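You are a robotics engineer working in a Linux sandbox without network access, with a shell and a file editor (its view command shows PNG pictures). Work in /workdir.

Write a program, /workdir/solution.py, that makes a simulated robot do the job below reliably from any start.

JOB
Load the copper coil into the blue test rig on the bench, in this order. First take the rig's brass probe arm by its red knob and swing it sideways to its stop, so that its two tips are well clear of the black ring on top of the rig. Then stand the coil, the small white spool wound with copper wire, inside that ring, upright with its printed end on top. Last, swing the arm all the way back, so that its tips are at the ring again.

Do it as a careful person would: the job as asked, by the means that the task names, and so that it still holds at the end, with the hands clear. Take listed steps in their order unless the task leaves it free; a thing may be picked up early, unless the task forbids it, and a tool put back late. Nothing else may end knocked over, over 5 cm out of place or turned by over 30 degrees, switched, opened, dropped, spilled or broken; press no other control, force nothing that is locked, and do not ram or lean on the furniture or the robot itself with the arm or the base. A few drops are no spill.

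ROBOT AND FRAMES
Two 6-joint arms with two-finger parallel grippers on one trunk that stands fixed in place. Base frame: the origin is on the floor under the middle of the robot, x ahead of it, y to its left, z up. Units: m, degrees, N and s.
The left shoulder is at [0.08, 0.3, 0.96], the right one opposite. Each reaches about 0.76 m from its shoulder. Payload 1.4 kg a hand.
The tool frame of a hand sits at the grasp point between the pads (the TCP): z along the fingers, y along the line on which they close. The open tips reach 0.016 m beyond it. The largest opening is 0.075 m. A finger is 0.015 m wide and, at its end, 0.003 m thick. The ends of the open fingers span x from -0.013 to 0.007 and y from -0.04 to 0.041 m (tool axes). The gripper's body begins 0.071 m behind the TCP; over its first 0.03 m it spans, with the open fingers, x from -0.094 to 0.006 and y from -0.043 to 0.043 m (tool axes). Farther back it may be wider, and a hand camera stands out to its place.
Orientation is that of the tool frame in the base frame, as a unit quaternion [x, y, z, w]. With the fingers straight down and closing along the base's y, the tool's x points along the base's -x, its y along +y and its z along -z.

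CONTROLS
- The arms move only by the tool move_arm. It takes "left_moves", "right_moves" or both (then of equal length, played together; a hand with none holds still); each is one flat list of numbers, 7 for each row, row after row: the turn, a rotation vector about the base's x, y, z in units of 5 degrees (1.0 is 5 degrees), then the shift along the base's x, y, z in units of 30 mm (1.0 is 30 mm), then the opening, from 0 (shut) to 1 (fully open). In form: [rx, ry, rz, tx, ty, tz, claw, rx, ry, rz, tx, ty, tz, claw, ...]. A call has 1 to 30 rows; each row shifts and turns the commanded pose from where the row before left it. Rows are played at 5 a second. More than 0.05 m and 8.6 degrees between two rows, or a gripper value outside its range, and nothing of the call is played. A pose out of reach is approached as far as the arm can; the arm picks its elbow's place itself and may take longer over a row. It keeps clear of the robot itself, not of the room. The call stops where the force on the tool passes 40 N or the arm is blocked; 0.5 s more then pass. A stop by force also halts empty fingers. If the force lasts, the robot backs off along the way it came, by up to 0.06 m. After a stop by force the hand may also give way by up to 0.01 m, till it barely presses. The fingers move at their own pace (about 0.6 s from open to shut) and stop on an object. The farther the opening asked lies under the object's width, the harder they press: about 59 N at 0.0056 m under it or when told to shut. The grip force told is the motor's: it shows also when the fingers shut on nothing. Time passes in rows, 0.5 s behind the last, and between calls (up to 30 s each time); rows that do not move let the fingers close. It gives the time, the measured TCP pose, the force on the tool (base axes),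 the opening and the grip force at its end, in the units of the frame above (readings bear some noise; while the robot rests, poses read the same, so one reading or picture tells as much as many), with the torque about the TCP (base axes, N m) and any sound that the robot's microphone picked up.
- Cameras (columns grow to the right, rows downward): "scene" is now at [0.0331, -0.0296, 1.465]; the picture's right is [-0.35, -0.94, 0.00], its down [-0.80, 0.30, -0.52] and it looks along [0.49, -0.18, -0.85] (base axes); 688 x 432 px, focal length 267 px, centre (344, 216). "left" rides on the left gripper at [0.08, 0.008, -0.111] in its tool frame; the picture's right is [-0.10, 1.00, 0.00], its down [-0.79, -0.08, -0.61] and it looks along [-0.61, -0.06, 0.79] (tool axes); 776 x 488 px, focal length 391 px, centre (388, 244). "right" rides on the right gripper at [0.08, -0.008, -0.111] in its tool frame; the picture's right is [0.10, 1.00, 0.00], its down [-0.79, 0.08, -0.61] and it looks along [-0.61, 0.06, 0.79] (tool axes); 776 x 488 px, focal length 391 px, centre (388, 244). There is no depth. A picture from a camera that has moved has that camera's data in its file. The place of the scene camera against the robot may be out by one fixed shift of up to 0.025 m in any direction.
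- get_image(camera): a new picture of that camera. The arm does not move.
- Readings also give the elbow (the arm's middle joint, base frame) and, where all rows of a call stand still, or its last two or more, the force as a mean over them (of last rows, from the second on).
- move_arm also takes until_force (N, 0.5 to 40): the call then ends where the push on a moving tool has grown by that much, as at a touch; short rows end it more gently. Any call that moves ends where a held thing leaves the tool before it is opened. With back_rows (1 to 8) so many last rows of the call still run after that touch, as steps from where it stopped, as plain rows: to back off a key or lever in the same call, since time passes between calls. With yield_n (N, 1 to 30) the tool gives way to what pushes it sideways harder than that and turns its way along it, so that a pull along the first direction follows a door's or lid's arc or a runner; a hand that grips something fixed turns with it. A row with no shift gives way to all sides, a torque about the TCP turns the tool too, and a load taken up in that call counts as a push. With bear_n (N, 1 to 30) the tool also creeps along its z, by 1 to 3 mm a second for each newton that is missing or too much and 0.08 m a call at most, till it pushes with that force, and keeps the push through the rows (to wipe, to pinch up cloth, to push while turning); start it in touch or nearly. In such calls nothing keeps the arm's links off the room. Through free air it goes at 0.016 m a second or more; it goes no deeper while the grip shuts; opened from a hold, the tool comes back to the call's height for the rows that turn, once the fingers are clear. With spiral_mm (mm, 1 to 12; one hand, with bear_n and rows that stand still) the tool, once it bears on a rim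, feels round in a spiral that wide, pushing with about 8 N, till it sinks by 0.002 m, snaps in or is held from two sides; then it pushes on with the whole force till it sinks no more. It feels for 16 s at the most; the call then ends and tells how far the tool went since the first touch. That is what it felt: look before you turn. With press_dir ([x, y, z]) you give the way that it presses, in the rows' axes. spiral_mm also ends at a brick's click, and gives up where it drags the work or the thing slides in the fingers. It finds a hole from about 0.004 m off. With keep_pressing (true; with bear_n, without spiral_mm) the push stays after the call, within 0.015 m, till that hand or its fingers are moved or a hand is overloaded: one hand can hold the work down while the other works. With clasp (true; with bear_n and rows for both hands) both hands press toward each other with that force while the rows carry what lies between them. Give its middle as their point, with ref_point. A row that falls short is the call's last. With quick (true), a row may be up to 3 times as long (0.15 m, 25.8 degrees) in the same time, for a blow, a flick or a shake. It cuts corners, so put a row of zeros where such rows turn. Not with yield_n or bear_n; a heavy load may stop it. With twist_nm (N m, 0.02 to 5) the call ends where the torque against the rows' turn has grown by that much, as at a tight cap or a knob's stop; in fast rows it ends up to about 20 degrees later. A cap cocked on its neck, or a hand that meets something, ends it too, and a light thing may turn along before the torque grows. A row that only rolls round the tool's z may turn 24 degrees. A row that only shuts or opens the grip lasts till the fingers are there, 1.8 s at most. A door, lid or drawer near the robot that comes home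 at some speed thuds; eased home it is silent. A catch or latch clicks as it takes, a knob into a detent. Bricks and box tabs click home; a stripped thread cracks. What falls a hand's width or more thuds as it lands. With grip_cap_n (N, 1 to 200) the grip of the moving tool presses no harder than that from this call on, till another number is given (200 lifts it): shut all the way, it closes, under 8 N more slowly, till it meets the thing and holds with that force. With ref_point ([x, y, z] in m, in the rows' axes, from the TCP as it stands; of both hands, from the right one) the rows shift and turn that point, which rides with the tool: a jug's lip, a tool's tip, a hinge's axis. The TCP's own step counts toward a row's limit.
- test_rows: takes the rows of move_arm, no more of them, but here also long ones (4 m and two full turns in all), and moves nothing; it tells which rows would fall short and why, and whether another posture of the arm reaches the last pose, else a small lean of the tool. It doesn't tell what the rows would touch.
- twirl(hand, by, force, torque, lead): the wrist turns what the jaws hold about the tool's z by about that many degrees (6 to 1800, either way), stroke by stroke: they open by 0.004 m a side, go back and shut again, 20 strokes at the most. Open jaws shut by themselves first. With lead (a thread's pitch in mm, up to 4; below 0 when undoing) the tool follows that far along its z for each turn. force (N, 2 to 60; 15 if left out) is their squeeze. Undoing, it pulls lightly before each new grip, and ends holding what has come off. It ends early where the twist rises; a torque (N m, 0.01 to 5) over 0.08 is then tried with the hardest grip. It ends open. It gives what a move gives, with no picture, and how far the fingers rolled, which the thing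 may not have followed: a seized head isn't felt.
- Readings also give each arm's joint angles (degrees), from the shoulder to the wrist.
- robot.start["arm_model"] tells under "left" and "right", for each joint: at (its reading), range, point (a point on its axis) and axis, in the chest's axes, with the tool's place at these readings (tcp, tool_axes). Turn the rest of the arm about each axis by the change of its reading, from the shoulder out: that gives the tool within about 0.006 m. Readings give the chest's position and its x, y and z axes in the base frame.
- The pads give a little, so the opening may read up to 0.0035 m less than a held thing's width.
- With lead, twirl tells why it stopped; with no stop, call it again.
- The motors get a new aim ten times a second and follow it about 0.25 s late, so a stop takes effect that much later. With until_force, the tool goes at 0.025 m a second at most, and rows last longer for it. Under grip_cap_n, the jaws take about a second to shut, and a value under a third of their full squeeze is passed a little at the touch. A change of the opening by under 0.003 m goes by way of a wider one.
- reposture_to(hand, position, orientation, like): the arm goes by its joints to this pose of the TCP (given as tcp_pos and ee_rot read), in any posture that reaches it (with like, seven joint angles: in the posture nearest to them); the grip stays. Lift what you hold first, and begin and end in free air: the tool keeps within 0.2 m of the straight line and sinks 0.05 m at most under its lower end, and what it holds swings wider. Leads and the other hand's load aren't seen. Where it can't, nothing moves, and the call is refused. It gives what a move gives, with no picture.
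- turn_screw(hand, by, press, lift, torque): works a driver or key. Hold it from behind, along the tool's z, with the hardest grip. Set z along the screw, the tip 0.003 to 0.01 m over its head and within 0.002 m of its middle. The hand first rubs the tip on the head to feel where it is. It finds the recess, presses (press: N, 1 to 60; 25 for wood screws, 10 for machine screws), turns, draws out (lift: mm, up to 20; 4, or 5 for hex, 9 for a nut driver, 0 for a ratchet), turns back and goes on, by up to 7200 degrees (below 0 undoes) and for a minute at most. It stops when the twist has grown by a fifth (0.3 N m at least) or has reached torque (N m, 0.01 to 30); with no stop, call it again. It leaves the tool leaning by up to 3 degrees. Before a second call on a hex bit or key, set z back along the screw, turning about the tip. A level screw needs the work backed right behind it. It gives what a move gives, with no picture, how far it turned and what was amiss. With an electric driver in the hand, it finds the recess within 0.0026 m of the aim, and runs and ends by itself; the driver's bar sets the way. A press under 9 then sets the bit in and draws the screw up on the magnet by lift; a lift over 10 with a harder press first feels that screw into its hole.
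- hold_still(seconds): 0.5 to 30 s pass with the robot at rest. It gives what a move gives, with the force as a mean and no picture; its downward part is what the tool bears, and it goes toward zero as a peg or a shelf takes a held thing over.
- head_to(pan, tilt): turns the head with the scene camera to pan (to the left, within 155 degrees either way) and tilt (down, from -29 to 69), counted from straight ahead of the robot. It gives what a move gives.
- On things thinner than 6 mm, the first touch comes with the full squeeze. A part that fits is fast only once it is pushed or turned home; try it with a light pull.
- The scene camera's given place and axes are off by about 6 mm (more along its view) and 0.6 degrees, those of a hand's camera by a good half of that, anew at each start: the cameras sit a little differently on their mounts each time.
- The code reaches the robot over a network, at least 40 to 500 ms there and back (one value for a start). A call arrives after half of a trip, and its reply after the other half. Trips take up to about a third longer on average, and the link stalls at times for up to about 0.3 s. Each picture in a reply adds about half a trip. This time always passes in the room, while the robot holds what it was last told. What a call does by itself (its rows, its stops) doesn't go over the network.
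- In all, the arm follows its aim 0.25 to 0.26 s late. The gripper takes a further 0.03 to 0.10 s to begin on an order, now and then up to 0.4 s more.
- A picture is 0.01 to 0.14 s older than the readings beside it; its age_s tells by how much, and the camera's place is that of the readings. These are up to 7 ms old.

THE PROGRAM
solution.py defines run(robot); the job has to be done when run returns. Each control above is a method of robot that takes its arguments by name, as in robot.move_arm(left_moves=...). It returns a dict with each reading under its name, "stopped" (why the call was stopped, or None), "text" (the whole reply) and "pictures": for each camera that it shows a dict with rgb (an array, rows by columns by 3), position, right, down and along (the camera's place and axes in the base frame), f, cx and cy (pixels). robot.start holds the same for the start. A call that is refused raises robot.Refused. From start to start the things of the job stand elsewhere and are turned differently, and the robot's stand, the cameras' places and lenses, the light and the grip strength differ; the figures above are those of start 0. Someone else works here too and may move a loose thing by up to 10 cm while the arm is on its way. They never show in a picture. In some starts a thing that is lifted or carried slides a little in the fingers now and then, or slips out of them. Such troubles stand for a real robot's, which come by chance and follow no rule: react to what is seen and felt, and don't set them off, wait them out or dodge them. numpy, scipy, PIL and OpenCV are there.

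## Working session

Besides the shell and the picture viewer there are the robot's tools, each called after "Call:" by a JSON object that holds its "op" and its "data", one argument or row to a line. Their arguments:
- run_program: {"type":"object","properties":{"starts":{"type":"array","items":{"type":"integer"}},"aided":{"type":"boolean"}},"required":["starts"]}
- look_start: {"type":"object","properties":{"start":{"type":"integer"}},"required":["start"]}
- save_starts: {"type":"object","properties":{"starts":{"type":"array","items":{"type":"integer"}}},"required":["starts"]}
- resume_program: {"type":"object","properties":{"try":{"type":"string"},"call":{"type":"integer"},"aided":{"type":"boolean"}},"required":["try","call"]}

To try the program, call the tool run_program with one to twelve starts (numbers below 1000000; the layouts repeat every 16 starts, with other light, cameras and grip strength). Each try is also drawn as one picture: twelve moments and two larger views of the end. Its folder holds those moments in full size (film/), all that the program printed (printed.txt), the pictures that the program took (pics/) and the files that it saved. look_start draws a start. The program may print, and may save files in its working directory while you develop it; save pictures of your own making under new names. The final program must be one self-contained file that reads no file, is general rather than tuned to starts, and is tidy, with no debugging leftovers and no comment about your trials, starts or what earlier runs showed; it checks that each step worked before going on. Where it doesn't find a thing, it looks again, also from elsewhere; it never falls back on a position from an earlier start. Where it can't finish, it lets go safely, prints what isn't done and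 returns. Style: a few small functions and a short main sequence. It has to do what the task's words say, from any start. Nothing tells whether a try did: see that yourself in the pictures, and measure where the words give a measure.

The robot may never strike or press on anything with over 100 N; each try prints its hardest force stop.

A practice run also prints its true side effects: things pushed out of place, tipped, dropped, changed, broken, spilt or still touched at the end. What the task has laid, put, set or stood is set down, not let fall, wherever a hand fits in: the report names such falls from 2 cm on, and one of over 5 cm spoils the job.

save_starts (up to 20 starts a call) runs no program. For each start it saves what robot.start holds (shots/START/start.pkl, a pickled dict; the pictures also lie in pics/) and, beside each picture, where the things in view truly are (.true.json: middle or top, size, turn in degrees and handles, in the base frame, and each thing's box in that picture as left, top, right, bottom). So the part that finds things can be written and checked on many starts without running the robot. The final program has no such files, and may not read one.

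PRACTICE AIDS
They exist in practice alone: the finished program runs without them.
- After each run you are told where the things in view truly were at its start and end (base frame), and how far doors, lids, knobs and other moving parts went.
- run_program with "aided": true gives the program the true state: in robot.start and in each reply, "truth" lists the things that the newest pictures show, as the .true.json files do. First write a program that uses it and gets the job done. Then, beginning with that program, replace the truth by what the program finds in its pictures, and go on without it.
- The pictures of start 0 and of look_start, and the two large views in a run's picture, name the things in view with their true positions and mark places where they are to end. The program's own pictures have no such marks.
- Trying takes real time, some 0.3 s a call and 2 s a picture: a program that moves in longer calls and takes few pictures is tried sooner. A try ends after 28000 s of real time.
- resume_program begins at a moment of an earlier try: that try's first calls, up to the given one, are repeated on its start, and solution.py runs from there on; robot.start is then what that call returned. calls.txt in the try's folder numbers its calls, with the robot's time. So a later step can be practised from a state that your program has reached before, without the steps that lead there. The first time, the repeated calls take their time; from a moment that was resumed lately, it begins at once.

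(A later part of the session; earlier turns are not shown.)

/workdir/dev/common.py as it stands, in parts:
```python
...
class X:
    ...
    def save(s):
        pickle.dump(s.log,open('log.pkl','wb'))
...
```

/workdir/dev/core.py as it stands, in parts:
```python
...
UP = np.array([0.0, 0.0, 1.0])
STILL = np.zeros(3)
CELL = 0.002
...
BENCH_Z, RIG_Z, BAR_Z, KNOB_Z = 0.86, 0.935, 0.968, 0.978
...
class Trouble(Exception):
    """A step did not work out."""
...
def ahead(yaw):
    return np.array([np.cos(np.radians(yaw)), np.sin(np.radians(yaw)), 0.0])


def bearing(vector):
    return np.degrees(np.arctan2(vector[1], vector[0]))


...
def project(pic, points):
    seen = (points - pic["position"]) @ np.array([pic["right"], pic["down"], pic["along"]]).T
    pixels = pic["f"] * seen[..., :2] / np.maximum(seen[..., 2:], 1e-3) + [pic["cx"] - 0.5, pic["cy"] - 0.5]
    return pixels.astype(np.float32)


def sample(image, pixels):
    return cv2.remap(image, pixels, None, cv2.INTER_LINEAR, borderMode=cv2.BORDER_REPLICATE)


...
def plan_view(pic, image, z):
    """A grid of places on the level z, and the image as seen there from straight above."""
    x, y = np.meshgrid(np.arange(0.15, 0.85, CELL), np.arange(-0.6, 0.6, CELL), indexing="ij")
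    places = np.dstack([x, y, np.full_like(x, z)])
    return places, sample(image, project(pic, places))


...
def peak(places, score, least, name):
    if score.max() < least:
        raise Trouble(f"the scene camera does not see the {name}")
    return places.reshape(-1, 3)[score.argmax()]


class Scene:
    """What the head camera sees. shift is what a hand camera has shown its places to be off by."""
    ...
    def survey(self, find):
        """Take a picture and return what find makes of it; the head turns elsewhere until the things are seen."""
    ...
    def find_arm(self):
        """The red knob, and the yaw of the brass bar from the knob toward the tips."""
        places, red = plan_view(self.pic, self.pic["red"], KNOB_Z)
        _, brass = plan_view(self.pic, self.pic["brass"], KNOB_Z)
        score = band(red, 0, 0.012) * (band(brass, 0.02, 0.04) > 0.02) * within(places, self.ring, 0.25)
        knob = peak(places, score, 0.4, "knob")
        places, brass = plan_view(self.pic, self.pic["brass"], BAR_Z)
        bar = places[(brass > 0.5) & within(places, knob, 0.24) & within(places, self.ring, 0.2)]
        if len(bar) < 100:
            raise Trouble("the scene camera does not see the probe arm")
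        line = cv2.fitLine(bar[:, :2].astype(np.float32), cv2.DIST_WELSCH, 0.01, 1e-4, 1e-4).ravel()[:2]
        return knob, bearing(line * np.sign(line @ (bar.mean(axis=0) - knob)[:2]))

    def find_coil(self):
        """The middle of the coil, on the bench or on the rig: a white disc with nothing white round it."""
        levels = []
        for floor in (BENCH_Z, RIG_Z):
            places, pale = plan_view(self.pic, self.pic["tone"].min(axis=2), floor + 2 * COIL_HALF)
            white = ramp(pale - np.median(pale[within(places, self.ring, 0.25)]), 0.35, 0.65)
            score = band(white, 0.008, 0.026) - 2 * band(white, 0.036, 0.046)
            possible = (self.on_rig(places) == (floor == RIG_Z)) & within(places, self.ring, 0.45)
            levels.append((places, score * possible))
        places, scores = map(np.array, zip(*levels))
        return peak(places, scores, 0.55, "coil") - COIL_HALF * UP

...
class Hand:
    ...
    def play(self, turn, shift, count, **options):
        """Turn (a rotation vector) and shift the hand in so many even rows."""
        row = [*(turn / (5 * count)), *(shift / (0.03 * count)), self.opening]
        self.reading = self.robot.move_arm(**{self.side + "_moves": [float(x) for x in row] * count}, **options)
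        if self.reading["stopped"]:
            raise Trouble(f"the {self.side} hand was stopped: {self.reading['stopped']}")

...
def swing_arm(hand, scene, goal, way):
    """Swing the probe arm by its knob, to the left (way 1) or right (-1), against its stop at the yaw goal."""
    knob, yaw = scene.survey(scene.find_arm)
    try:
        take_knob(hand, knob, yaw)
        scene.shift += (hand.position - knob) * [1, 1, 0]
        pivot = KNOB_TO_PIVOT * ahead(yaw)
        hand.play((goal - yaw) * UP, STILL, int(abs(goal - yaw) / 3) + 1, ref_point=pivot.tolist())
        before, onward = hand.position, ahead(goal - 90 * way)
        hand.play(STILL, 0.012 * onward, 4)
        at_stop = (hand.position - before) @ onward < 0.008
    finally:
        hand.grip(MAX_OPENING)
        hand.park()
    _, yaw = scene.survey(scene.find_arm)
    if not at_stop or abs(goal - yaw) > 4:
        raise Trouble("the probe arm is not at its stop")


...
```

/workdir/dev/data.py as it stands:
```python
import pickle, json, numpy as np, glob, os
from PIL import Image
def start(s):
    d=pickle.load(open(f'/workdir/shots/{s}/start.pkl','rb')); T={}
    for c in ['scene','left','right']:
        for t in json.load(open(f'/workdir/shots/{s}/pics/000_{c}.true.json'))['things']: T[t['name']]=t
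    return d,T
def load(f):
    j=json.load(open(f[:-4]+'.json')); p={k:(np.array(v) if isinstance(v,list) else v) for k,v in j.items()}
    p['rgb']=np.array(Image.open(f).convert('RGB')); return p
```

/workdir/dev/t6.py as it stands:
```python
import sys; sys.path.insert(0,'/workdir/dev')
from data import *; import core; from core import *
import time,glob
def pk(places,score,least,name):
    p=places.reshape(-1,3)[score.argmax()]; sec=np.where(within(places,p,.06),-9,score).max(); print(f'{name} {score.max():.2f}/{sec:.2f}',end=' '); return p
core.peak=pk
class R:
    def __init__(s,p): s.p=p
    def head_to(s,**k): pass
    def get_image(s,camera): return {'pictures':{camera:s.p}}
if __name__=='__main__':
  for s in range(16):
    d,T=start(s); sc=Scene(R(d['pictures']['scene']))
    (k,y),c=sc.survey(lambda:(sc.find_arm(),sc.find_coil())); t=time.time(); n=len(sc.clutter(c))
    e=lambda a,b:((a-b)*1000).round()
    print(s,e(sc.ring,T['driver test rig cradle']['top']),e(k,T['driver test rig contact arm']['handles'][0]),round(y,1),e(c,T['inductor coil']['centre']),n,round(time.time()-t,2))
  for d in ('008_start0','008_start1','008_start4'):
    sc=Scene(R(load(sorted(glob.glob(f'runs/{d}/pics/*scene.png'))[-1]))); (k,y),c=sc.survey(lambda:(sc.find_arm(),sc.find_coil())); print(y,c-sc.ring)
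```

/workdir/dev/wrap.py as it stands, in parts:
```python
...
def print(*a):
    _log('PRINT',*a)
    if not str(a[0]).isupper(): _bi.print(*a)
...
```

View /workdir/pics/o1.png

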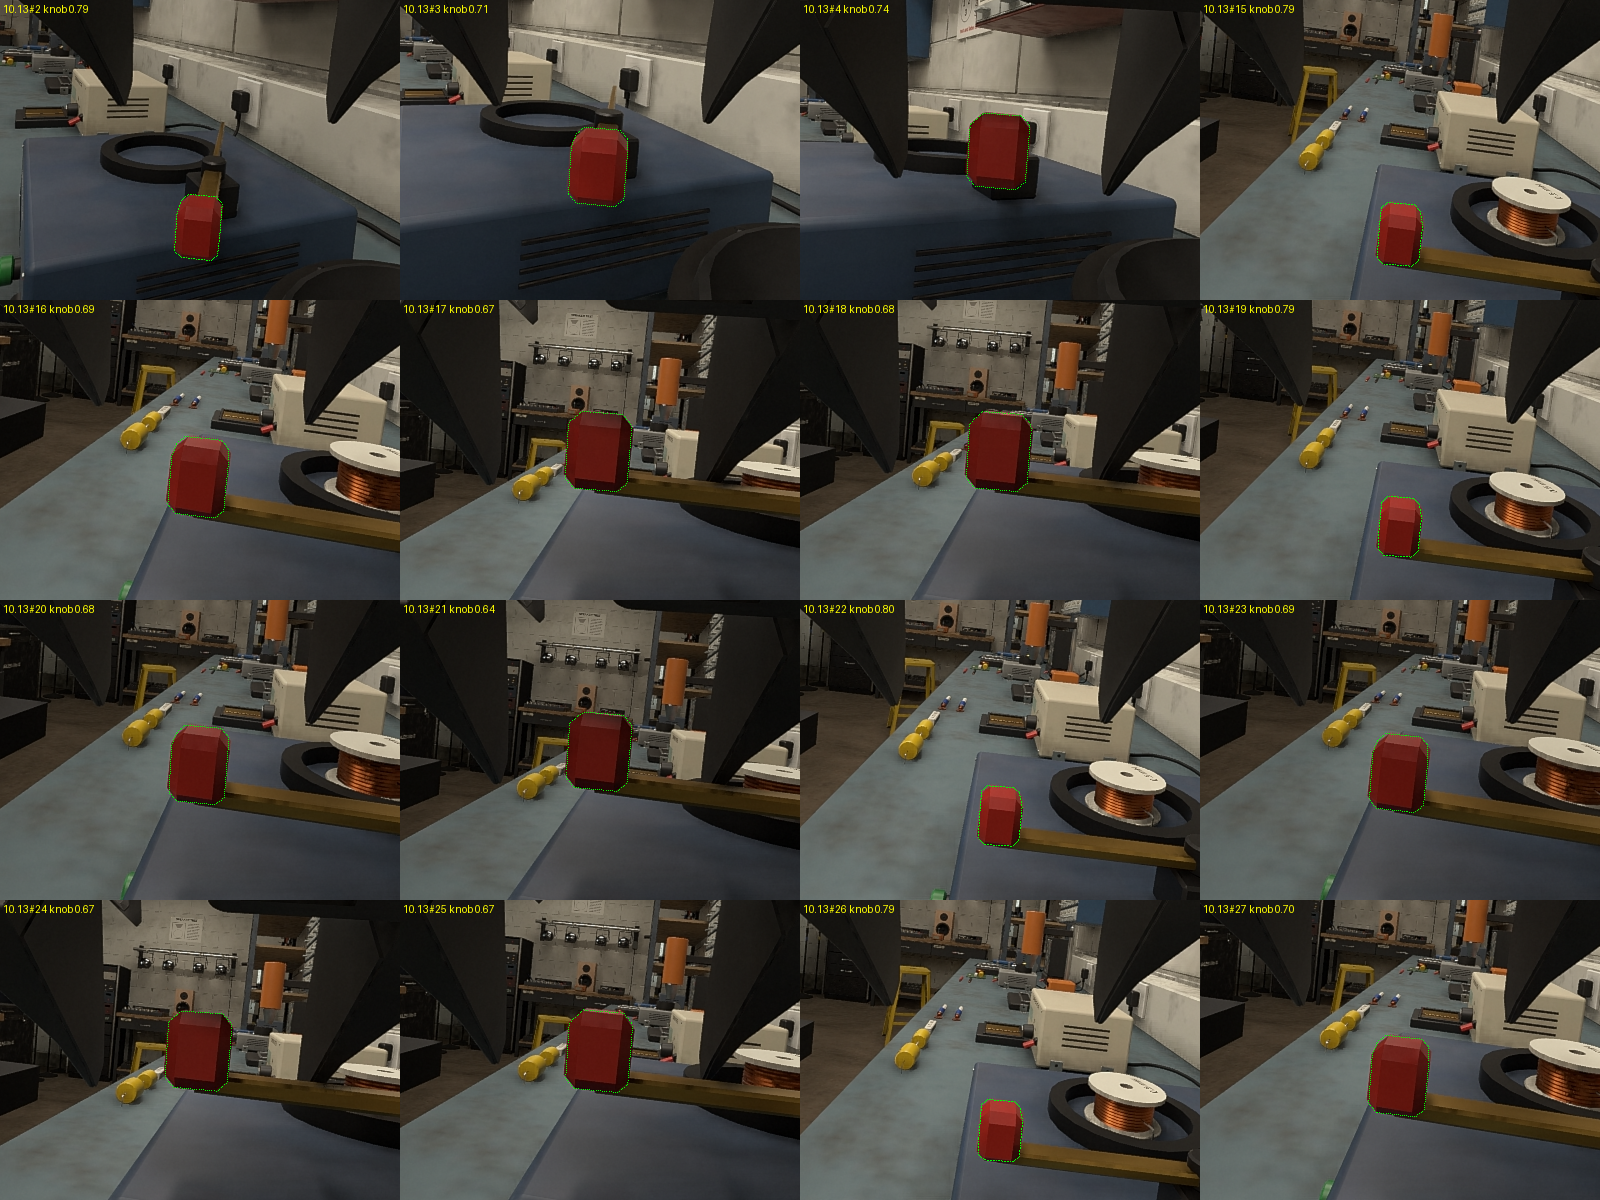

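```bash
cd /workdir; cat > dev/t16.py <<'EOF'
import sys; sys.path.insert(0,'/workdir/dev')
from t6 import *
from PIL import Image
fs=sorted(glob.glob('runs/010_start13/pics/*scene.png')); print(fs[:9])
ims=[]
for f in (fs[3],fs[6]):
    sc=Scene(R(load(f))); print(sc.survey(sc.find_arm))
    pl,b=plan_view(sc.pic,sc.pic['brass'],BAR_Z); _,rgb=plan_view(sc.pic,sc.pic['smooth'],BAR_Z)
    im=np.hstack([rgb[140:320,200:360][::-1,::-1],np.dstack([b]*3)[140:320,200:360][::-1,::-1]]); ims.append(im)
Image.fromarray((np.hstack(ims)*255).astype('uint8')).resize((1600,450),Image.LANCZOS).save('pics/o1.png')
EOF
python3 dev/t16.py
```

```text
['runs/010_start13/pics/000_scene.png', 'runs/010_start13/pics/009_scene.png', 'runs/010_start13/pics/011_scene.png', 'runs/010_start13/pics/031_scene.png', 'runs/010_start13/pics/033_scene.png', 'runs/010_start13/pics/071_scene.png', 'runs/010_start13/pics/073_scene.png', 'runs/010_start13/pics/101_scene.png', 'runs/010_start13/pics/103_scene.png']
ring 0.77/0.17 knob 0.98/0.00 (array([ 0.508, -0.1  ,  0.978]), np.float64(-0.33808527860820337))
ring 0.62/0.18 knob 0.98/0.00 (array([ 0.508, -0.1  ,  0.978]), np.float64(92.2818271846992))
```

View /workdir/pics/o1.png

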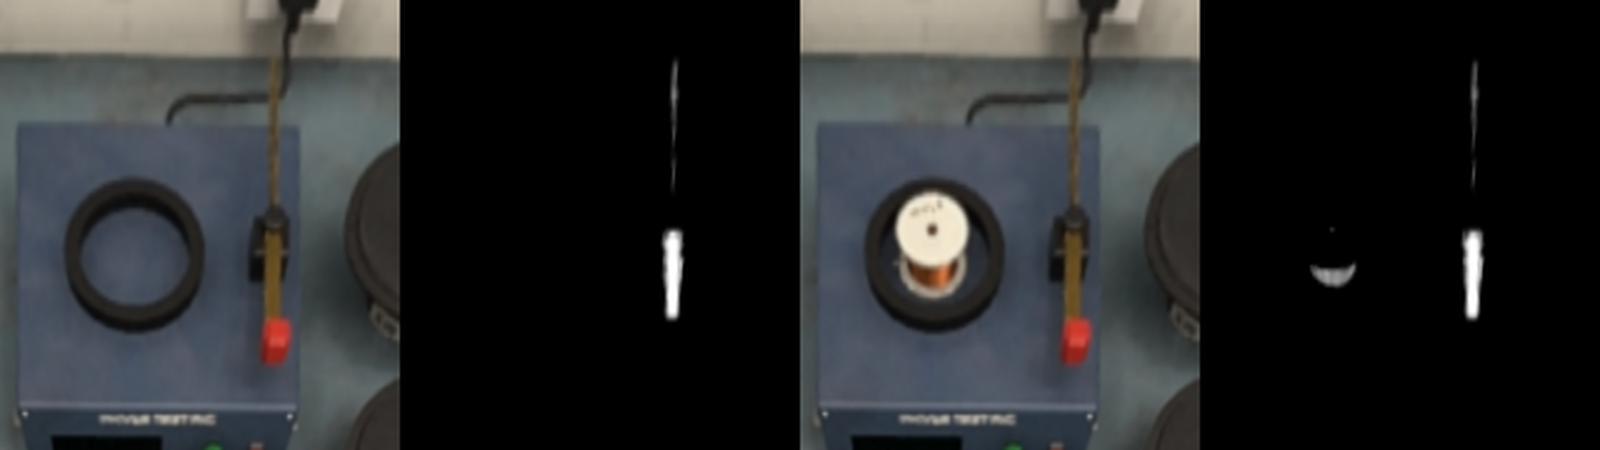

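```bash
cd /workdir; python3 - <<'EOF'
p='dev/core.py'; s=open(p).read()
i=s.index('        places, brass = plan_view(self.pic, self.pic["brass"], BAR_Z)'); j=s.index('    def find_coil')
s=s[:i]+'''        yaws = np.arange(-90, 150, 0.25)
        rays = np.array([ahead(yaw) for yaw in yaws])[:, None] * np.arange(0.02, 0.22, CELL)[:, None]
        score = sample(self.pic["brass"], project(self.pic, np.r_[knob[:2], BAR_Z] + rays)).mean(axis=1)
        if score.max() < 0.2:
            raise Trouble("the scene camera does not see the probe arm")
        print("RAY", score.max(), score[abs(yaws - yaws[score.argmax()]) > 15].max())
        return knob, yaws[score.argmax()]

'''+s[j:]
open(p,'w').write(s)
EOF
cat > dev/t17.py <<'EOF'
import sys; sys.path.insert(0,'/workdir/dev')
from t6 import *
core.peak=lambda places,score,least,name:places.reshape(-1,3)[score.argmax()]
L=[]; core.print=lambda *a:L.append(a[1:])
for d in sorted(glob.glob('runs/009*')+glob.glob('runs/01*')):
    out=[]; L.clear()
    for f in sorted(glob.glob(d+'/pics/*scene.png'))[1:8:2]:
        sc=Scene(R(load(f))); out.append(sc.survey(sc.find_arm)[1])
    print(d,np.round(out,1),np.min(L,0)[0].round(2),np.max(L,0)[1].round(2))
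EOF
python3 dev/t17.py; for d in runs/010*; do echo $d $(grep ARMYAW $d/dev.txt | head -5 | awk '{print $2}'); done
```

```text
runs/009_start11 [60.8 -0.5 -0.5 -0.5] 0.35 0.09
runs/009_start2 [61.   0.5  0.5  0.5] 0.35 0.13
runs/009_start3 [61.2  0.   0.  61.2] 0.36 0.11
runs/009_start5 [62.2 61.5 62.   0. ] 0.36 0.17
runs/009_start6 [62.  0.  0.  0.] 0.46 0.14
runs/009_start7 [62.2  0.   0.   0. ] 0.35 0.13
runs/009_start8 [63.2  2.   2.2  2.2] 0.34 0.16
runs/009_start9 [62.2  0.2  0.   0. ] 0.33 0.16
runs/010_start10 [61.   0.   0.2 61. ] 0.33 0.12
runs/010_start12 [61.5  0.5  0.5 61.5] 0.33 0.13
runs/010_start13 [61.5  0.   0.   0. ] 0.45 0.15
runs/010_start14 [62.   0.2  0.2 62. ] 0.51 0.15
runs/010_start15 [61.  0.  0.  0.] 0.39 0.1
runs/010_start22 [63.8  0.8  0.8 63.8] 0.36 0.18
runs/010_start5 [62.2  0.   0.  62.2] 0.36 0.16
runs/010_start6 [61.  0.  0.  0.] 0.46 0.12
runs/010_start10 58.8 58.8 -1.2 -0.6 58.9
runs/010_start12 59.3 59.3 1.3 1.3 59.3
runs/010_start13 58.6 58.8 -0.1 92.6 92.3
runs/010_start14 59.9 59.9 -0.0 0.3 60.0
runs/010_start15 59.8 59.8 -0.2 -0.2 59.7
runs/010_start22 60.3 60.3 -1.3 1.0 60.3
runs/010_start5 59.5 59.4 -0.9 -1.1 59.5
runs/010_start6 59.7 59.7 -0.3 -0.4 59.8
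```

```bash
cd /workdir; python3 - <<'EOF'
p='dev/core.py'; s=open(p).read()
i=s.index('        yaws = np.arange(-90, 150, 0.25)'); j=s.index('    def find_coil')
s=s[:i]+'''        rays = np.array([ahead(yaw) for yaw in range(-60, 120)])[:, None] * np.arange(0.02, 0.22, CELL)[:, None]
        score = sample(self.pic["brass"], project(self.pic, knob - (KNOB_Z - BAR_Z) * UP + rays)).mean(axis=1)
        yaw = bearing(peak(rays[:, -1], score, 0.2, "probe arm"))
        places, brass = plan_view(self.pic, self.pic["brass"], BAR_Z)
        along, across = (places - knob) @ ahead(yaw), (places - knob) @ ahead(yaw + 90)
        bar = (brass > 0.2) & (abs(along - 0.12) < 0.1) & (abs(across) < 0.014)
        return knob, yaw + np.degrees(np.polyfit(along[bar], across[bar], 1)[0])

'''+s[j:]
open(p,'w').write(s)
EOF
sed -i 's/,np.min(L,0)\[0\].round(2),np.max(L,0)\[1\].round(2))/)/' dev/t17.py; python3 dev/t17.py; cut -c1-170 runs/010_start6/dev.txt | grep -B3 'left the tool;' | grep -v PRINT; grep -h 'FIT coil' runs/010_start{5,15,14}/dev.txt | cut -c1-140
```

```text
runs/009_start11 [60.1 -0.5 -0.6 -0.2]
runs/009_start2 [59.5  0.1  0.1  0.1]
runs/009_start3 [59.8 -0.6 -0.4 59.7]
runs/009_start5 [60.  59.5 59.6 -0.1]
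runs/009_start6 [60.1 -0.3 -0.2 -0.2]
runs/009_start7 [59.8 -0.3 -0.3 -0.3]
runs/009_start8 [60.6  1.8  1.7  2.1]
runs/009_start9 [60.7 -0.3 -0.1 -0.2]
runs/010_start10 [59.   0.  -0.1 59. ]
runs/010_start12 [59.7  0.6  0.2 59.7]
runs/010_start13 [59.3 -0.5 -0.5 -0.4]
runs/010_start14 [60.5 -0.1 -0.1 60.5]
runs/010_start15 [59.7 -0.7 -0.7 -0.7]
runs/010_start22 [61.1  0.5  0.6 61.2]
runs/010_start5 [60.  -0.4 -0.5 60. ]
runs/010_start6 [59.9 -0.3 -0.2 -0.2]
   FIT coil's winding #8 at=[382, -11, 880] d=[-1, 1, 1] tilt=[-4, -5] score=0.76 | [380, -14, 874] t0 y105.0 a0
36 t=50.0 r n=2 p=[380, -10, 888] yaw=-32 lean=45 F=[-1, -1, 2] w=0.075 | [380, -14, 874] t0 y105.0 a0
37 t=51.8 r n=2 p=[380, -10, 886] yaw=-32 lean=46 F=[0, 0, 2] w=0.0543 | [380, -14, 874] t0 y105.0 a0
38 t=54.3 r n=6 p=[364, -14, 983] yaw=-32 lean=45 F=[-2, -7, -3] w=0.0198 | [369, -37, 874] t0 y97.0 a0 stopped in row 6 (right hand): the held thing left the tool; the c
39 t=56.1 r n=2 p=[364, -14, 984] yaw=-32 lean=45 F=[1, 2, 1] w=0.0675 | [369, -37, 874] t0 y97.0 a0
40 t=57.1 r n=2 p=[358, -12, 1020] yaw=-32 lean=45 F=[-2, -6, -4] w=0.0675 | [369, -37, 874] t0 y97.0 a0 right hand out of reach, approached as far as the arm can: row 2 
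41 t=60.3 r n=13 p=[329, -358, 1117] yaw=0 lean=51 F=[-1, 2, -5] w=0.0747 | [369, -37, 874] t0 y97.0 a0
--
   FIT coil's winding #12 at=[373, -32, 878] d=[-1, -1, 1] tilt=[3, -5] score=0.77 | [369, -37, 874] t0 y97.0 a0
55 t=77.5 r n=2 p=[370, -33, 882] yaw=45 lean=45 F=[0, 0, 3] w=0.0747 | [369, -37, 874] t0 y97.0 a0
56 t=79.2 r n=2 p=[370, -34, 880] yaw=44 lean=45 F=[0, 0, 0] w=0.0552 | [369, -36, 874] t0 y97.0 a0
57 t=81.5 r n=6 p=[355, -35, 988] yaw=45 lean=44 F=[0, 0, 0] w=0.0198 | [335, -33, 874] t0 y87.0 a0 stopped in row 6 (right hand): the held thing left the tool; the comma
58 t=82.9 r n=2 p=[355, -35, 988] yaw=45 lean=44 F=[0, 0, 0] w=0.0684 | [335, -33, 874] t0 y87.0 a0
59 t=83.9 r n=2 p=[349, -42, 1025] yaw=45 lean=44 F=[0, -1, -3] w=0.0684 | [335, -33, 874] t0 y87.0 a0
60 t=87.0 r n=12 p=[328, -359, 1125] yaw=0 lean=51 F=[-1, -1, -2] w=0.075 | [335, -33, 874] t0 y87.0 a0
   FIT coil #6 at=[376, -67, 865] d=[6, -41, -9] tilt=[-3, 3] score=0.49 | [372, -39, 874] t0 y32.0 a-0
   FIT coil #7 at=[382, -55, 856] d=[7, 12, -9] tilt=[-2, 4] score=0.56 | [372, -39, 874] t0 y32.0 a-0
   FIT coil #8 at=[383, -52, 857] d=[0, 3, 1] tilt=[-2, 5] score=0.58 | [372, -39, 874] t0 y32.0 a-0
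   FIT coil's winding #9 at=[384, -52, 857] d=[2, 0, 0] tilt=[-2, 2] score=0.83 | [372, -39, 874] t0 y32.0 a-0
   FIT coil's winding #10 at=[498, -51, 987] d=[2, 0, -1] tilt=[-2, 5] score=0.93 | [484, -41, 1005] t1 y35.0 a-0
   FIT coil's winding #12 at=[558, -62, 953] d=[2, 1, -1] tilt=[-2, 5] score=0.92 | [545, -54, 970] t2 y35.0 a-0
   FIT coil's winding #14 at=[563, -59, 950] d=[3, 0, -1] tilt=[-2, 5] score=0.93 | [550, -51, 968] t2 y35.0 a-0
   FIT coil #6 at=[370, -13, 872] d=[8, 3, -2] tilt=[1, 1] score=0.49 | [365, -24, 874] t0 y133.0 a-0
   FIT coil #7 at=[398, -89, 867] d=[28, -76, -4] tilt=[0, 1] score=0.36 | [393, -91, 874] t0 y128.0 a-0
   FIT coil #8 at=[399, -81, 874] d=[9, 1, 0] tilt=[0, 1] score=0.50 | [393, -91, 874] t0 y128.0 a-0
   FIT coil #9 at=[400, -85, 871] d=[1, -5, -3] tilt=[1, 1] score=0.46 | [393, -91, 874] t0 y128.0 a-0
   FIT coil #10 at=[401, -88, 871] d=[1, -2, 0] tilt=[1, 2] score=0.56 | [393, -91, 874] t0 y128.0 a-0
   FIT coil's winding #11 at=[400, -89, 871] d=[-1, -1, 0] tilt=[-1, -1] score=0.84 | [393, -91, 874] t0 y128.0 a-0
   FIT coil's winding #12 at=[550, 33, 995] d=[1, -1, 1] tilt=[1, -1] score=0.89 | [542, 31, 1000] t1 y121.0 a-0
   FIT coil's winding #14 at=[608, 2, 971] d=[1, -1, 2] tilt=[1, -1] score=0.86 | [600, -1, 975] t1 y121.0 a-0
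   FIT coil's winding #16 at=[608, 3, 963] d=[0, -1, 1] tilt=[1, 1] score=0.89 | [601, 0, 968] t1 y121.0 a-0
   FIT coil #5 at=[358, -110, 872] d=[4, -6, -2] tilt=[2, 0] score=0.50 | [355, -110, 874] t0 y129.0 a-0
   FIT coil #6 at=[361, -109, 874] d=[3, 1, 2] tilt=[2, -1] score=0.55 | [355, -110, 874] t0 y129.0 a-0
   FIT coil #7 at=[361, -109, 874] d=[1, 0, 0] tilt=[2, -1] score=0.54 | [355, -110, 874] t0 y129.0 a-0
   FIT coil's winding #8 at=[361, -110, 874] d=[-1, -1, 1] tilt=[-1, -6] score=0.81 | [355, -110, 874] t0 y129.0 a-0
   FIT coil's winding #9 at=[492, -58, 989] d=[3, 1, -1] tilt=[2, 2] score=0.91 | [485, -59, 992] t1 y171.0 a-0
   FIT coil's winding #11 at=[554, -52, 973] d=[3, 1, 0] tilt=[2, 1] score=0.92 | [548, -52, 975] t1 y172.0 a-0
   FIT coil's winding #13 at=[554, -50, 964] d=[3, 2, -1] tilt=[2, 2] score=0.91 | [548, -52, 967] t1 y172.0 a-0
```

```bash
cd /workdir; for d in runs/009_start8 runs/010_start12 runs/010_start10; do echo $d; cut -c1-260 $d/dev.txt | sed 's/| \[[^]]*\] t[0-9]* y[-0-9.]*//' | grep -B1 -A5 ' r n=2[01] ' | cut -c1-110; done; grep -h -A3 ' r n=2[01] ' runs/009_*/dev.txt runs/010_*/dev.txt | grep ' n=4 ' | sed 's/.*F=//; s/|.* a/ a/' | cut -c1-40 | tr '\n' ';'
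```

```text
runs/009_start8
19 t=22.1 r n=2 p=[549, -192, 967] yaw=59 lean=45 F=[-2, 0, 0] w=0.0211  a59
20 t=26.6 r n=20 p=[506, -111, 968] yaw=-1 lean=46 F=[-4, -6, 0] w=0.0202  a0
21 t=28.0 r n=4 p=[506, -109, 967] yaw=-3 lean=46 F=[-3, -7, 1] w=0.0203  a-0
22 t=29.6 r n=2 p=[499, -95, 966] yaw=-1 lean=45 F=[-3, -2, -2] w=0.075  a2
23 t=30.7 r n=3 p=[487, -94, 1019] yaw=0 lean=44 F=[2, 1, 0] w=0.075  a2
24 t=33.5 r n=11 p=[330, -358, 1122] yaw=-1 lean=51 F=[2, 0, -1] w=0.075  a2
   PEAK ring at=[592, 2, 940] score=0.75 second=0.18  a2
--
109 t=133.4 r n=2 p=[510, -115, 971] yaw=2 lean=45 F=[-2, -1, -2] w=0.0205  a2
110 t=138.0 r n=20 p=[554, -193, 971] yaw=60 lean=45 F=[-12, 2, -1] w=0.0203  a60
111 t=139.3 r n=4 p=[554, -194, 970] yaw=60 lean=45 F=[-9, 2, -1] w=0.0202  a60
112 t=140.7 r n=2 p=[565, -202, 974] yaw=60 lean=45 F=[-6, 0, -1] w=0.0749  a60
113 t=141.7 r n=2 p=[565, -210, 1029] yaw=60 lean=45 F=[-5, 0, -2] w=0.0749  a60
114 t=144.4 r n=11 p=[333, -363, 1122] yaw=0 lean=50 F=[2, 0, 0] w=0.0749  a60
   PEAK ring at=[610, -4, 940] score=0.52 second=0.18  a60
runs/010_start12
20 t=23.5 r n=2 p=[507, -136, 971] yaw=59 lean=45 F=[-2, -1, 0] w=0.0208  a59
21 t=28.6 r n=20 p=[459, -58, 974] yaw=-1 lean=46 F=[-2, -5, 0] w=0.0204  a-0
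22 t=30.0 r n=4 p=[459, -57, 974] yaw=-2 lean=45 F=[-6, -11, 0] w=0.0203  a-0
23 t=31.4 r n=2 p=[457, -39, 974] yaw=-1 lean=45 F=[-2, -2, 0] w=0.075  a-0
24 t=32.4 r n=2 p=[448, -37, 1018] yaw=-0 lean=44 F=[-3, -4, -4] w=0.075  a-0
25 t=35.4 r n=12 p=[330, -358, 1128] yaw=-1 lean=51 F=[0, 2, 2] w=0.075  a-0
   PEAK ring at=[554, 62, 940] score=0.71 second=0.17  a-0
--
67 t=87.3 r n=2 p=[459, -63, 971] yaw=2 lean=45 F=[-2, -1, 0] w=0.0209  a1
68 t=91.9 r n=20 p=[508, -139, 969] yaw=60 lean=45 F=[-6, 2, 0] w=0.0204  a60
69 t=93.3 r n=4 p=[509, -140, 968] yaw=62 lean=44 F=[-9, 4, -1] w=0.0208  a60
70 t=94.9 r n=2 p=[515, -154, 968] yaw=60 lean=44 F=[-4, -1, 0] w=0.075  a60
71 t=96.0 r n=3 p=[512, -164, 1022] yaw=59 lean=44 F=[0, 1, -3] w=0.075  a60
72 t=98.7 r n=10 p=[332, -360, 1125] yaw=1 lean=50 F=[0, 0, -2] w=0.075  a60
   PEAK ring at=[564, 44, 940] score=0.49 second=0.16  a60
runs/010_start10
21 t=31.6 r n=2 p=[560, -88, 970] yaw=59 lean=45 F=[-1, 0, 1] w=0.0204  a60
22 t=36.6 r n=21 p=[512, -13, 971] yaw=-1 lean=45 F=[-5, -8, 0] w=0.0204  a-0
23 t=38.3 r n=4 p=[512, -12, 971] yaw=-2 lean=45 F=[-4, -8, 2] w=0.0204  a-0
24 t=40.1 r n=2 p=[510, 5, 969] yaw=-1 lean=45 F=[-3, -4, 0] w=0.075  a-0
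25 t=41.6 r n=3 p=[500, 10, 1031] yaw=-1 lean=45 F=[-2, -4, -2] w=0.075  a-0
26 t=45.2 r n=14 p=[330, -360, 1114] yaw=-1 lean=50 F=[2, 1, 1] w=0.075  a-0
   PEAK ring at=[608, 106, 940] score=0.79 second=0.19  a-0
--
73 t=115.5 r n=2 p=[510, -18, 968] yaw=-0 lean=45 F=[-2, -1, 0] w=0.0213  a1
74 t=120.3 r n=20 p=[558, -93, 967] yaw=60 lean=46 F=[-8, 2, -1] w=0.0204  a59
75 t=121.9 r n=4 p=[560, -94, 967] yaw=61 lean=45 F=[-9, 3, 1] w=0.0204  a60
76 t=123.5 r n=2 p=[568, -110, 968] yaw=60 lean=45 F=[-3, 0, -1] w=0.0744  a60
77 t=125.0 r n=3 p=[561, -121, 1029] yaw=59 lean=45 F=[-8, 0, -3] w=0.0744  a60
78 t=128.4 r n=12 p=[332, -361, 1115] yaw=-0 lean=49 F=[2, -2, 2] w=0.0744  a60
   PEAK ring at=[612, 92, 940] score=0.59 second=0.19  a60
[-2, -8, 0] w=0.0206  a-0;[-9, 5, 0] w=0.0204  a60;[-6, -10, 0] w=0.0209  a-0;[-10, 2, 0] w=0.02  a60;[-3, -7, 0] w=0.0207  a-0;[-10, 3, 1] w=0.0204  a60;[0, -8, 0] w=0.0202  a-0;[-4, -6, 0] w=0.0201  a-0;[-7, 3, 1] w=0.0207  a60;[-4, -9, 0] w=0.0204  a-0;[-8, 0, -1] w=0.0201  a60;[-3, -7, 1] w=0.0203  a-0;[-9, 2, -1] w=0.0202  a60;[-2, -6, 0] w=0.0204  a-0;[-15, 4, 0] w=0.0207  a60;[-4, -8, 2] w=0.0204  a-0;[-9, 3, 1] w=0.0204  a60;[-6, -11, 0] w=0.0203  a-0;[-9, 4, -1] w=0.0208  a60;[-5, -8, 1] w=0.02  a-0;[-1, -8, 1] w=0.021  a-0;[-8, 4, 1] w=0.0201  a60;[-3, -7, 0] w=0.0205  a-0;[-9, 2, 1] w=0.0201  a60;[-3, -6, 0] w=0.02  a-0;[-12, 6, 0] w=0.0206  a60;[2, -9, 0] w=0.0204  a-0;[-6, 4, 1] w=0.0206  a60;[-5, -6, 0] w=0.0201  a-0;[-11, 8, 0] w=0.0207  a60;
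```

```bash
cd /workdir; python3 - <<'EOF'
p='dev/core.py'; s=open(p).read()
def rep(a,b):
    global s
    assert s.count(a)==1,(s.count(a),a); s=s.replace(a,b)
rep('''        at_stop = (hand.position - before) @ onward < 0.008
''','''        at_stop = (hand.position - before) @ onward < 0.008
        hand.play(STILL, -0.01 * onward, 2)
''')
rep('abs(goal - yaw) > 4','abs(goal - yaw) > 2.5')
open(p,'w').write(s)
EOF
cat dev/core.py dev/wrap.py > solution.py
cat > dev/sum.py <<'EOF'
import sys,glob,re
for d in sorted(glob.glob(f'/workdir/runs/{int(sys.argv[1]):03d}_*')):
    t=open(d+'/dev.txt').read()
    sc=lambda n:[float(x) for x in re.findall(rf'FIT {n} #.*?score=([-\d.]+)',t)]
    mm=lambda v:f'{min(v):.2f}' if v else '-'
    print(d.split('/')[-1],'min fit: fing',mm(sc('fingers')),'knob',mm(sc('knob')),'coil',sorted(sc('coil'))[:3],'wind',mm(sc("coil's winding")),'ring',mm(sc('ring')),
      'ink',[round(float(x),4) for x in re.findall(r'INK (\S+)',t)],'yaw',re.findall(r'ARMYAW (\S+)',t)[::2],'Fmax',max(sum(int(v)**2 for v in f.split(','))**.5//1 for f in re.findall(r'F=\[([^]]*)\]',t)))
EOF
python3 dev/sum.py 10
```

```text
010_start10 min fit: fing 0.48 knob 0.67 coil [0.44, 0.45, 0.47] wind 0.79 ring 0.45 ink [0.0067] yaw ['58.8', '-1.2', '58.9'] Fmax 11.0
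010_start12 min fit: fing 0.45 knob 0.68 coil [0.47, 0.48, 0.48] wind 0.81 ring 0.44 ink [0.0193] yaw ['59.3', '1.3', '59.3'] Fmax 12.0
010_start13 min fit: fing 0.49 knob 0.64 coil [0.4, 0.5, 0.5] wind 0.77 ring 0.41 ink [0.0068] yaw ['58.6', '-0.1', '92.3', '92.4', '92.9', '92.8', '92.4', '93.1'] Fmax 29.0
010_start14 min fit: fing 0.49 knob 0.68 coil [0.5, 0.54, 0.55] wind 0.81 ring 0.48 ink [0.0082] yaw ['59.9', '-0.0', '60.0'] Fmax 12.0
010_start15 min fit: fing 0.47 knob 0.70 coil [0.36, 0.46, 0.49] wind 0.84 ring 0.48 ink [0.0054, 0.0063] yaw ['59.8', '-0.2', '59.7'] Fmax 15.0
010_start22 min fit: fing 0.47 knob 0.71 coil [0.48, 0.54, 0.58] wind 0.77 ring 0.48 ink [0.0121] yaw ['60.3', '-1.3', '60.3'] Fmax 13.0
010_start5 min fit: fing 0.49 knob 0.60 coil [0.49, 0.56, 0.58] wind 0.83 ring 0.47 ink [0.0073] yaw ['59.5', '-0.9', '59.5'] Fmax 9.0
010_start6 min fit: fing 0.51 knob 0.76 coil [0.5, 0.51, 0.52] wind 0.76 ring 0.52 ink [0.0137, 0.0119, 0.0113] yaw ['59.7', '-0.3', '59.8'] Fmax 13.0
```

Call:
{"op": "run_program", "data": {
  "starts": [13,100,101,102,103,104,105,106,107,108,110,111],
  "aided": true
}}

```text
start 13: the program ran to its end; ended at 107 s after 80 calls; force stops 0; side effects: none; picture: runs/011_start13/film.png
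truly, at the start (base frame, m): driver test rig contact arm middle [0.577, -0.15, 0.969], turned to 60.0 degrees (shut 0.0, open 60.0); inductor coil middle [0.42, -0.055, 0.874], turned 111.0 degrees; driver test rig cradle top [0.6, 0.0, 0.935], turned -90.0 degrees; capacitor middle [0.38, 0.26, 0.874], turned -90.0 degrees; capacitor middle [0.38, 0.355, 0.872], turned -90.0 degrees; power resistor middle [0.38, 0.45, 0.867], turned -90.0 degrees; coil winder crank middle [0.39, -0.515, 0.956], turned to 0.0 degrees (shut 0.0, open 360.0); woofer middle [0.44, -0.26, 0.895], turned -90.0 degrees; coil winder chuck middle [0.485, -0.49, 0.995], turned to 0.0 degrees (shut 0.0, open 360.0); component meter power switch middle [0.558, 0.322, 0.895], turned to -25.0 degrees (shut -25.0, open 25.0); component meter range dial middle [0.56, 0.38, 0.9], turned to 0.0 degrees (shut 0.0, open 120.0); driver test rig power switch middle [0.468, -0.11, 0.888], turned to -25.0 degrees (shut -25.0, open 25.0); driver test rig sweep button middle [0.471, -0.07, 0.893], slid to -0.0 (shut 0.0, open 0.004); woofer middle [0.64, -0.26, 0.895], turned -90.0 degrees; coil winder supply spool middle [0.65, -0.49, 0.943], turned to 0.0 degrees (shut 0.0, open 360.0); crossover drawer middle [0.504, -0.66, 0.73], slid to 0.0 (shut 0.0, open 0.38)
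truly, at the end (base frame, m): driver test rig contact arm middle [0.577, -0.15, 0.969], turned to 60.0 degrees (shut 0.0, open 60.0); inductor coil middle [0.598, 0.001, 0.949], turned 108.0 degrees; driver test rig cradle top [0.6, 0.0, 0.935], turned -90.0 degrees; coil winder crank middle [0.39, -0.515, 0.956], turned to 0.0 degrees (shut 0.0, open 360.0); coil winder chuck middle [0.485, -0.49, 0.995], turned to 0.0 degrees (shut 0.0, open 360.0); capacitor middle [0.38, 0.355, 0.872], turned -90.0 degrees; coil winder reset button middle [0.421, -0.435, 0.89], slid to -0.0 (shut 0.0, open 0.004); woofer middle [0.44, -0.26, 0.895], turned -90.0 degrees; capacitor middle [0.38, 0.26, 0.874], turned -90.0 degrees; power resistor middle [0.38, 0.45, 0.867], turned -90.0 degrees; component meter range dial middle [0.56, 0.38, 0.9], turned to 0.0 degrees (shut 0.0, open 120.0); component meter power switch middle [0.558, 0.322, 0.895], turned to -25.0 degrees (shut -25.0, open 25.0); sleeved lead middle [0.38, 0.609, 0.865], turned -90.0 degrees; driver test rig power switch middle [0.468, -0.11, 0.888], turned to -25.0 degrees (shut -25.0, open 25.0); sleeved lead middle [0.42, 0.609, 0.865], turned -90.0 degrees; coil winder supply spool middle [0.65, -0.49, 0.943], turned to 0.0 degrees (shut 0.0, open 360.0)
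truly, parts that move: driver test rig contact arm turns from 0 (shut) to 60 (open) degrees: 60 at the start, -0 to 60 on the way, 60 at the end; coil winder crank turns from 0 (shut) to 360 (open) degrees: 0 at the start, 0 to 0 on the way, 0 at the end; coil winder chuck turns from 0 (shut) to 360 (open) degrees: 0 at the start, 0 to 0 on the way, 0 at the end; component meter power switch turns from -25 (shut) to 25 (open) degrees: -25 at the start, -25 to -25 on the way, -25 at the end; component meter range dial turns from 0 (shut) to 120 (open) degrees: 0 at the start, 0 to 0 on the way, 0 at the end; driver test rig power switch turns from -25 (shut) to 25 (open) degrees: -25 at the start, -25 to -25 on the way, -25 at the end; driver test rig sweep button slides from 0 (shut) to 4 (open) mm: -0 at the start, -0 to -0 on the way, -0 at the end; coil winder supply spool turns from 0 (shut) to 360 (open) degrees: 0 at the start, 0 to 0 on the way, 0 at the end

start 100: the program ran to its end; ended at 112 s after 84 calls; force stops 0; side effects: none; picture: runs/011_start100/film.png
truly, at the start (base frame, m): driver test rig contact arm middle [0.577, -0.15, 0.969], turned to 60.0 degrees (shut 0.0, open 60.0); inductor coil middle [0.426, -0.056, 0.874], turned -175.0 degrees; driver test rig cradle top [0.6, 0.0, 0.935], turned -90.0 degrees; capacitor middle [0.38, 0.26, 0.874], turned -90.0 degrees; capacitor middle [0.38, 0.355, 0.872], turned -90.0 degrees; power resistor middle [0.38, 0.45, 0.867], turned -90.0 degrees; coil winder crank middle [0.39, -0.515, 0.956], turned to 0.0 degrees (shut 0.0, open 360.0); woofer middle [0.44, -0.26, 0.895], turned -90.0 degrees; coil winder chuck middle [0.485, -0.49, 0.995], turned to 0.0 degrees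 (shut 0.0, open 360.0); component meter power switch middle [0.558, 0.322, 0.895], turned to -25.0 degrees (shut -25.0, open 25.0); sleeved lead middle [0.38, 0.609, 0.865], turned -90.0 degrees; driver test rig power switch middle [0.468, -0.11, 0.888], turned to -25.0 degrees (shut -25.0, open 25.0); sleeved lead middle [0.42, 0.609, 0.865], turned -90.0 degrees; driver test rig sweep button middle [0.471, -0.07, 0.893], slid to -0.0 (shut 0.0, open 0.004); woofer middle [0.64, -0.26, 0.895], turned -90.0 degrees; coil winder supply spool middle [0.65, -0.49, 0.943], turned to 0.0 degrees (shut 0.0, open 360.0)
truly, at the end (base frame, m): driver test rig contact arm middle [0.577, -0.15, 0.969], turned to 60.0 degrees (shut 0.0, open 60.0); inductor coil middle [0.598, 0.001, 0.949], turned 170.0 degrees; driver test rig cradle top [0.6, 0.0, 0.935], turned -90.0 degrees; coil winder crank middle [0.39, -0.515, 0.956], turned to 0.0 degrees (shut 0.0, open 360.0); coil winder chuck middle [0.485, -0.49, 0.995], turned to 0.0 degrees (shut 0.0, open 360.0); coil winder reset button middle [0.421, -0.435, 0.89], slid to -0.0 (shut 0.0, open 0.004); woofer middle [0.44, -0.26, 0.895], turned -90.0 degrees; capacitor middle [0.38, 0.355, 0.872], turned -90.0 degrees; capacitor middle [0.38, 0.26, 0.874], turned -90.0 degrees; power resistor middle [0.38, 0.45, 0.867], turned -90.0 degrees; component meter range dial middle [0.56, 0.38, 0.9], turned to 0.0 degrees (shut 0.0, open 120.0); component meter power switch middle [0.558, 0.322, 0.895], turned to -25.0 degrees (shut -25.0, open 25.0); driver test rig power switch middle [0.468, -0.11, 0.888], turned to -25.0 degrees (shut -25.0, open 25.0); sleeved lead middle [0.38, 0.609, 0.865], turned -90.0 degrees; sleeved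 lead middle [0.42, 0.609, 0.865], turned -90.0 degrees; coil winder supply spool middle [0.65, -0.49, 0.943], turned to 0.0 degrees (shut 0.0, open 360.0)
truly, parts that move: driver test rig contact arm turns from 0 (shut) to 60 (open) degrees: 60 at the start, -0 to 60 on the way, 60 at the end; coil winder crank turns from 0 (shut) to 360 (open) degrees: 0 at the start, 0 to 0 on the way, 0 at the end; coil winder chuck turns from 0 (shut) to 360 (open) degrees: 0 at the start, 0 to 0 on the way, 0 at the end; component meter power switch turns from -25 (shut) to 25 (open) degrees: -25 at the start, -25 to -25 on the way, -25 at the end; driver test rig power switch turns from -25 (shut) to 25 (open) degrees: -25 at the start, -25 to -25 on the way, -25 at the end; driver test rig sweep button slides from 0 (shut) to 4 (open) mm: -0 at the start, -0 to -0 on the way, -0 at the end; coil winder supply spool turns from 0 (shut) to 360 (open) degrees: 0 at the start, 0 to 0 on the way, 0 at the end; component meter range dial turns from 0 (shut) to 120 (open) degrees: 0 at the start, 0 to 0 on the way, 0 at the end

start 101: the program ran to its end; ended at 139 s after 95 calls; force stops 0; side effects: none; picture: runs/011_start101/film.png
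truly, at the start (base frame, m): driver test rig contact arm middle [0.527, -0.2, 0.969], turned to 60.0 degrees (shut 0.0, open 60.0); inductor coil middle [0.372, -0.039, 0.874], turned 32.0 degrees; driver test rig cradle top [0.55, -0.05, 0.935], turned -90.0 degrees; capacitor middle [0.33, 0.305, 0.872], turned -90.0 degrees; component meter power switch middle [0.508, 0.272, 0.895], turned to -25.0 degrees (shut -25.0, open 25.0); capacitor middle [0.33, 0.21, 0.874], turned -90.0 degrees; power resistor middle [0.33, 0.4, 0.867], turned -90.0 degrees; coil winder crank middle [0.34, -0.565, 0.956], turned to 0.0 degrees (shut 0.0, open 360.0); coil winder reset button middle [0.371, -0.485, 0.89], slid to -0.0 (shut 0.0, open 0.004); coil winder chuck middle [0.435, -0.54, 0.995], turned to 0.0 degrees (shut 0.0, open 360.0); sleeved lead middle [0.37, 0.559, 0.865], turned -90.0 degrees; woofer middle [0.39, -0.31, 0.895], turned -90.0 degrees; jack drawer middle [0.454, 0.57, 0.73], slid to 0.0 (shut 0.0, open 0.38); component meter cord middle [0.746, 0.297, 0.869]; coil winder supply spool middle [0.6, -0.54, 0.943], turned to 0.0 degrees (shut 0.0, open 360.0); empty bobbin middle [0.53, -0.68, 0.874], turned 0.0 degrees
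truly, at the end (base frame, m): driver test rig contact arm middle [0.527, -0.2, 0.969], turned to 60.0 degrees (shut 0.0, open 60.0); inductor coil middle [0.548, -0.049, 0.949], turned 28.0 degrees; driver test rig cradle top [0.55, -0.05, 0.935], turned -90.0 degrees; coil winder chuck middle [0.435, -0.54, 0.995], turned to 0.0 degrees (shut 0.0, open 360.0); woofer middle [0.39, -0.31, 0.895], turned -90.0 degrees; capacitor middle [0.33, 0.305, 0.872], turned -90.0 degrees; power resistor middle [0.33, 0.4, 0.867], turned -90.0 degrees; coil winder crank middle [0.34, -0.565, 0.956], turned to 0.0 degrees (shut 0.0, open 360.0); coil winder reset button middle [0.371, -0.485, 0.89], slid to -0.0 (shut 0.0, open 0.004); component meter range dial middle [0.51, 0.33, 0.9], turned to 0.0 degrees (shut 0.0, open 120.0); capacitor middle [0.33, 0.21, 0.874], turned -90.0 degrees; component meter power switch middle [0.508, 0.272, 0.895], turned to -25.0 degrees (shut -25.0, open 25.0); sleeved lead middle [0.33, 0.559, 0.865], turned -90.0 degrees; sleeved lead middle [0.37, 0.559, 0.865], turned -90.0 degrees; driver test rig power switch middle [0.418, -0.16, 0.888], turned to -25.0 degrees (shut -25.0, open 25.0); woofer middle [0.59, -0.31, 0.895], turned -90.0 degrees
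truly, parts that move: driver test rig contact arm turns from 0 (shut) to 60 (open) degrees: 60 at the start, -0 to 60 on the way, 60 at the end; component meter power switch turns from -25 (shut) to 25 (open) degrees: -25 at the start, -25 to -25 on the way, -25 at the end; coil winder crank turns from 0 (shut) to 360 (open) degrees: 0 at the start, 0 to 0 on the way, 0 at the end; coil winder reset button slides from 0 (shut) to 4 (open) mm: -0 at the start, -0 to -0 on the way, -0 at the end; coil winder chuck turns from 0 (shut) to 360 (open) degrees: 0 at the start, 0 to 0 on the way, 0 at the end; jack drawer slides from 0 (shut) to 380 (open) mm: 0 at the start, 0 to 0 on the way, 0 at the end; coil winder supply spool turns from 0 (shut) to 360 (open) degrees: 0 at the start, 0 to 0 on the way, 0 at the end; driver test rig power switch turns from -25 (shut) to 25 (open) degrees: -25 at the start, -25 to -25 on the way, -25 at the end
Trying again: the hand camera does not see the coil.

start 102: the program ran to its end; ended at 121 s after 76 calls; force stops 0; side effects: none; picture: runs/011_start102/film.png
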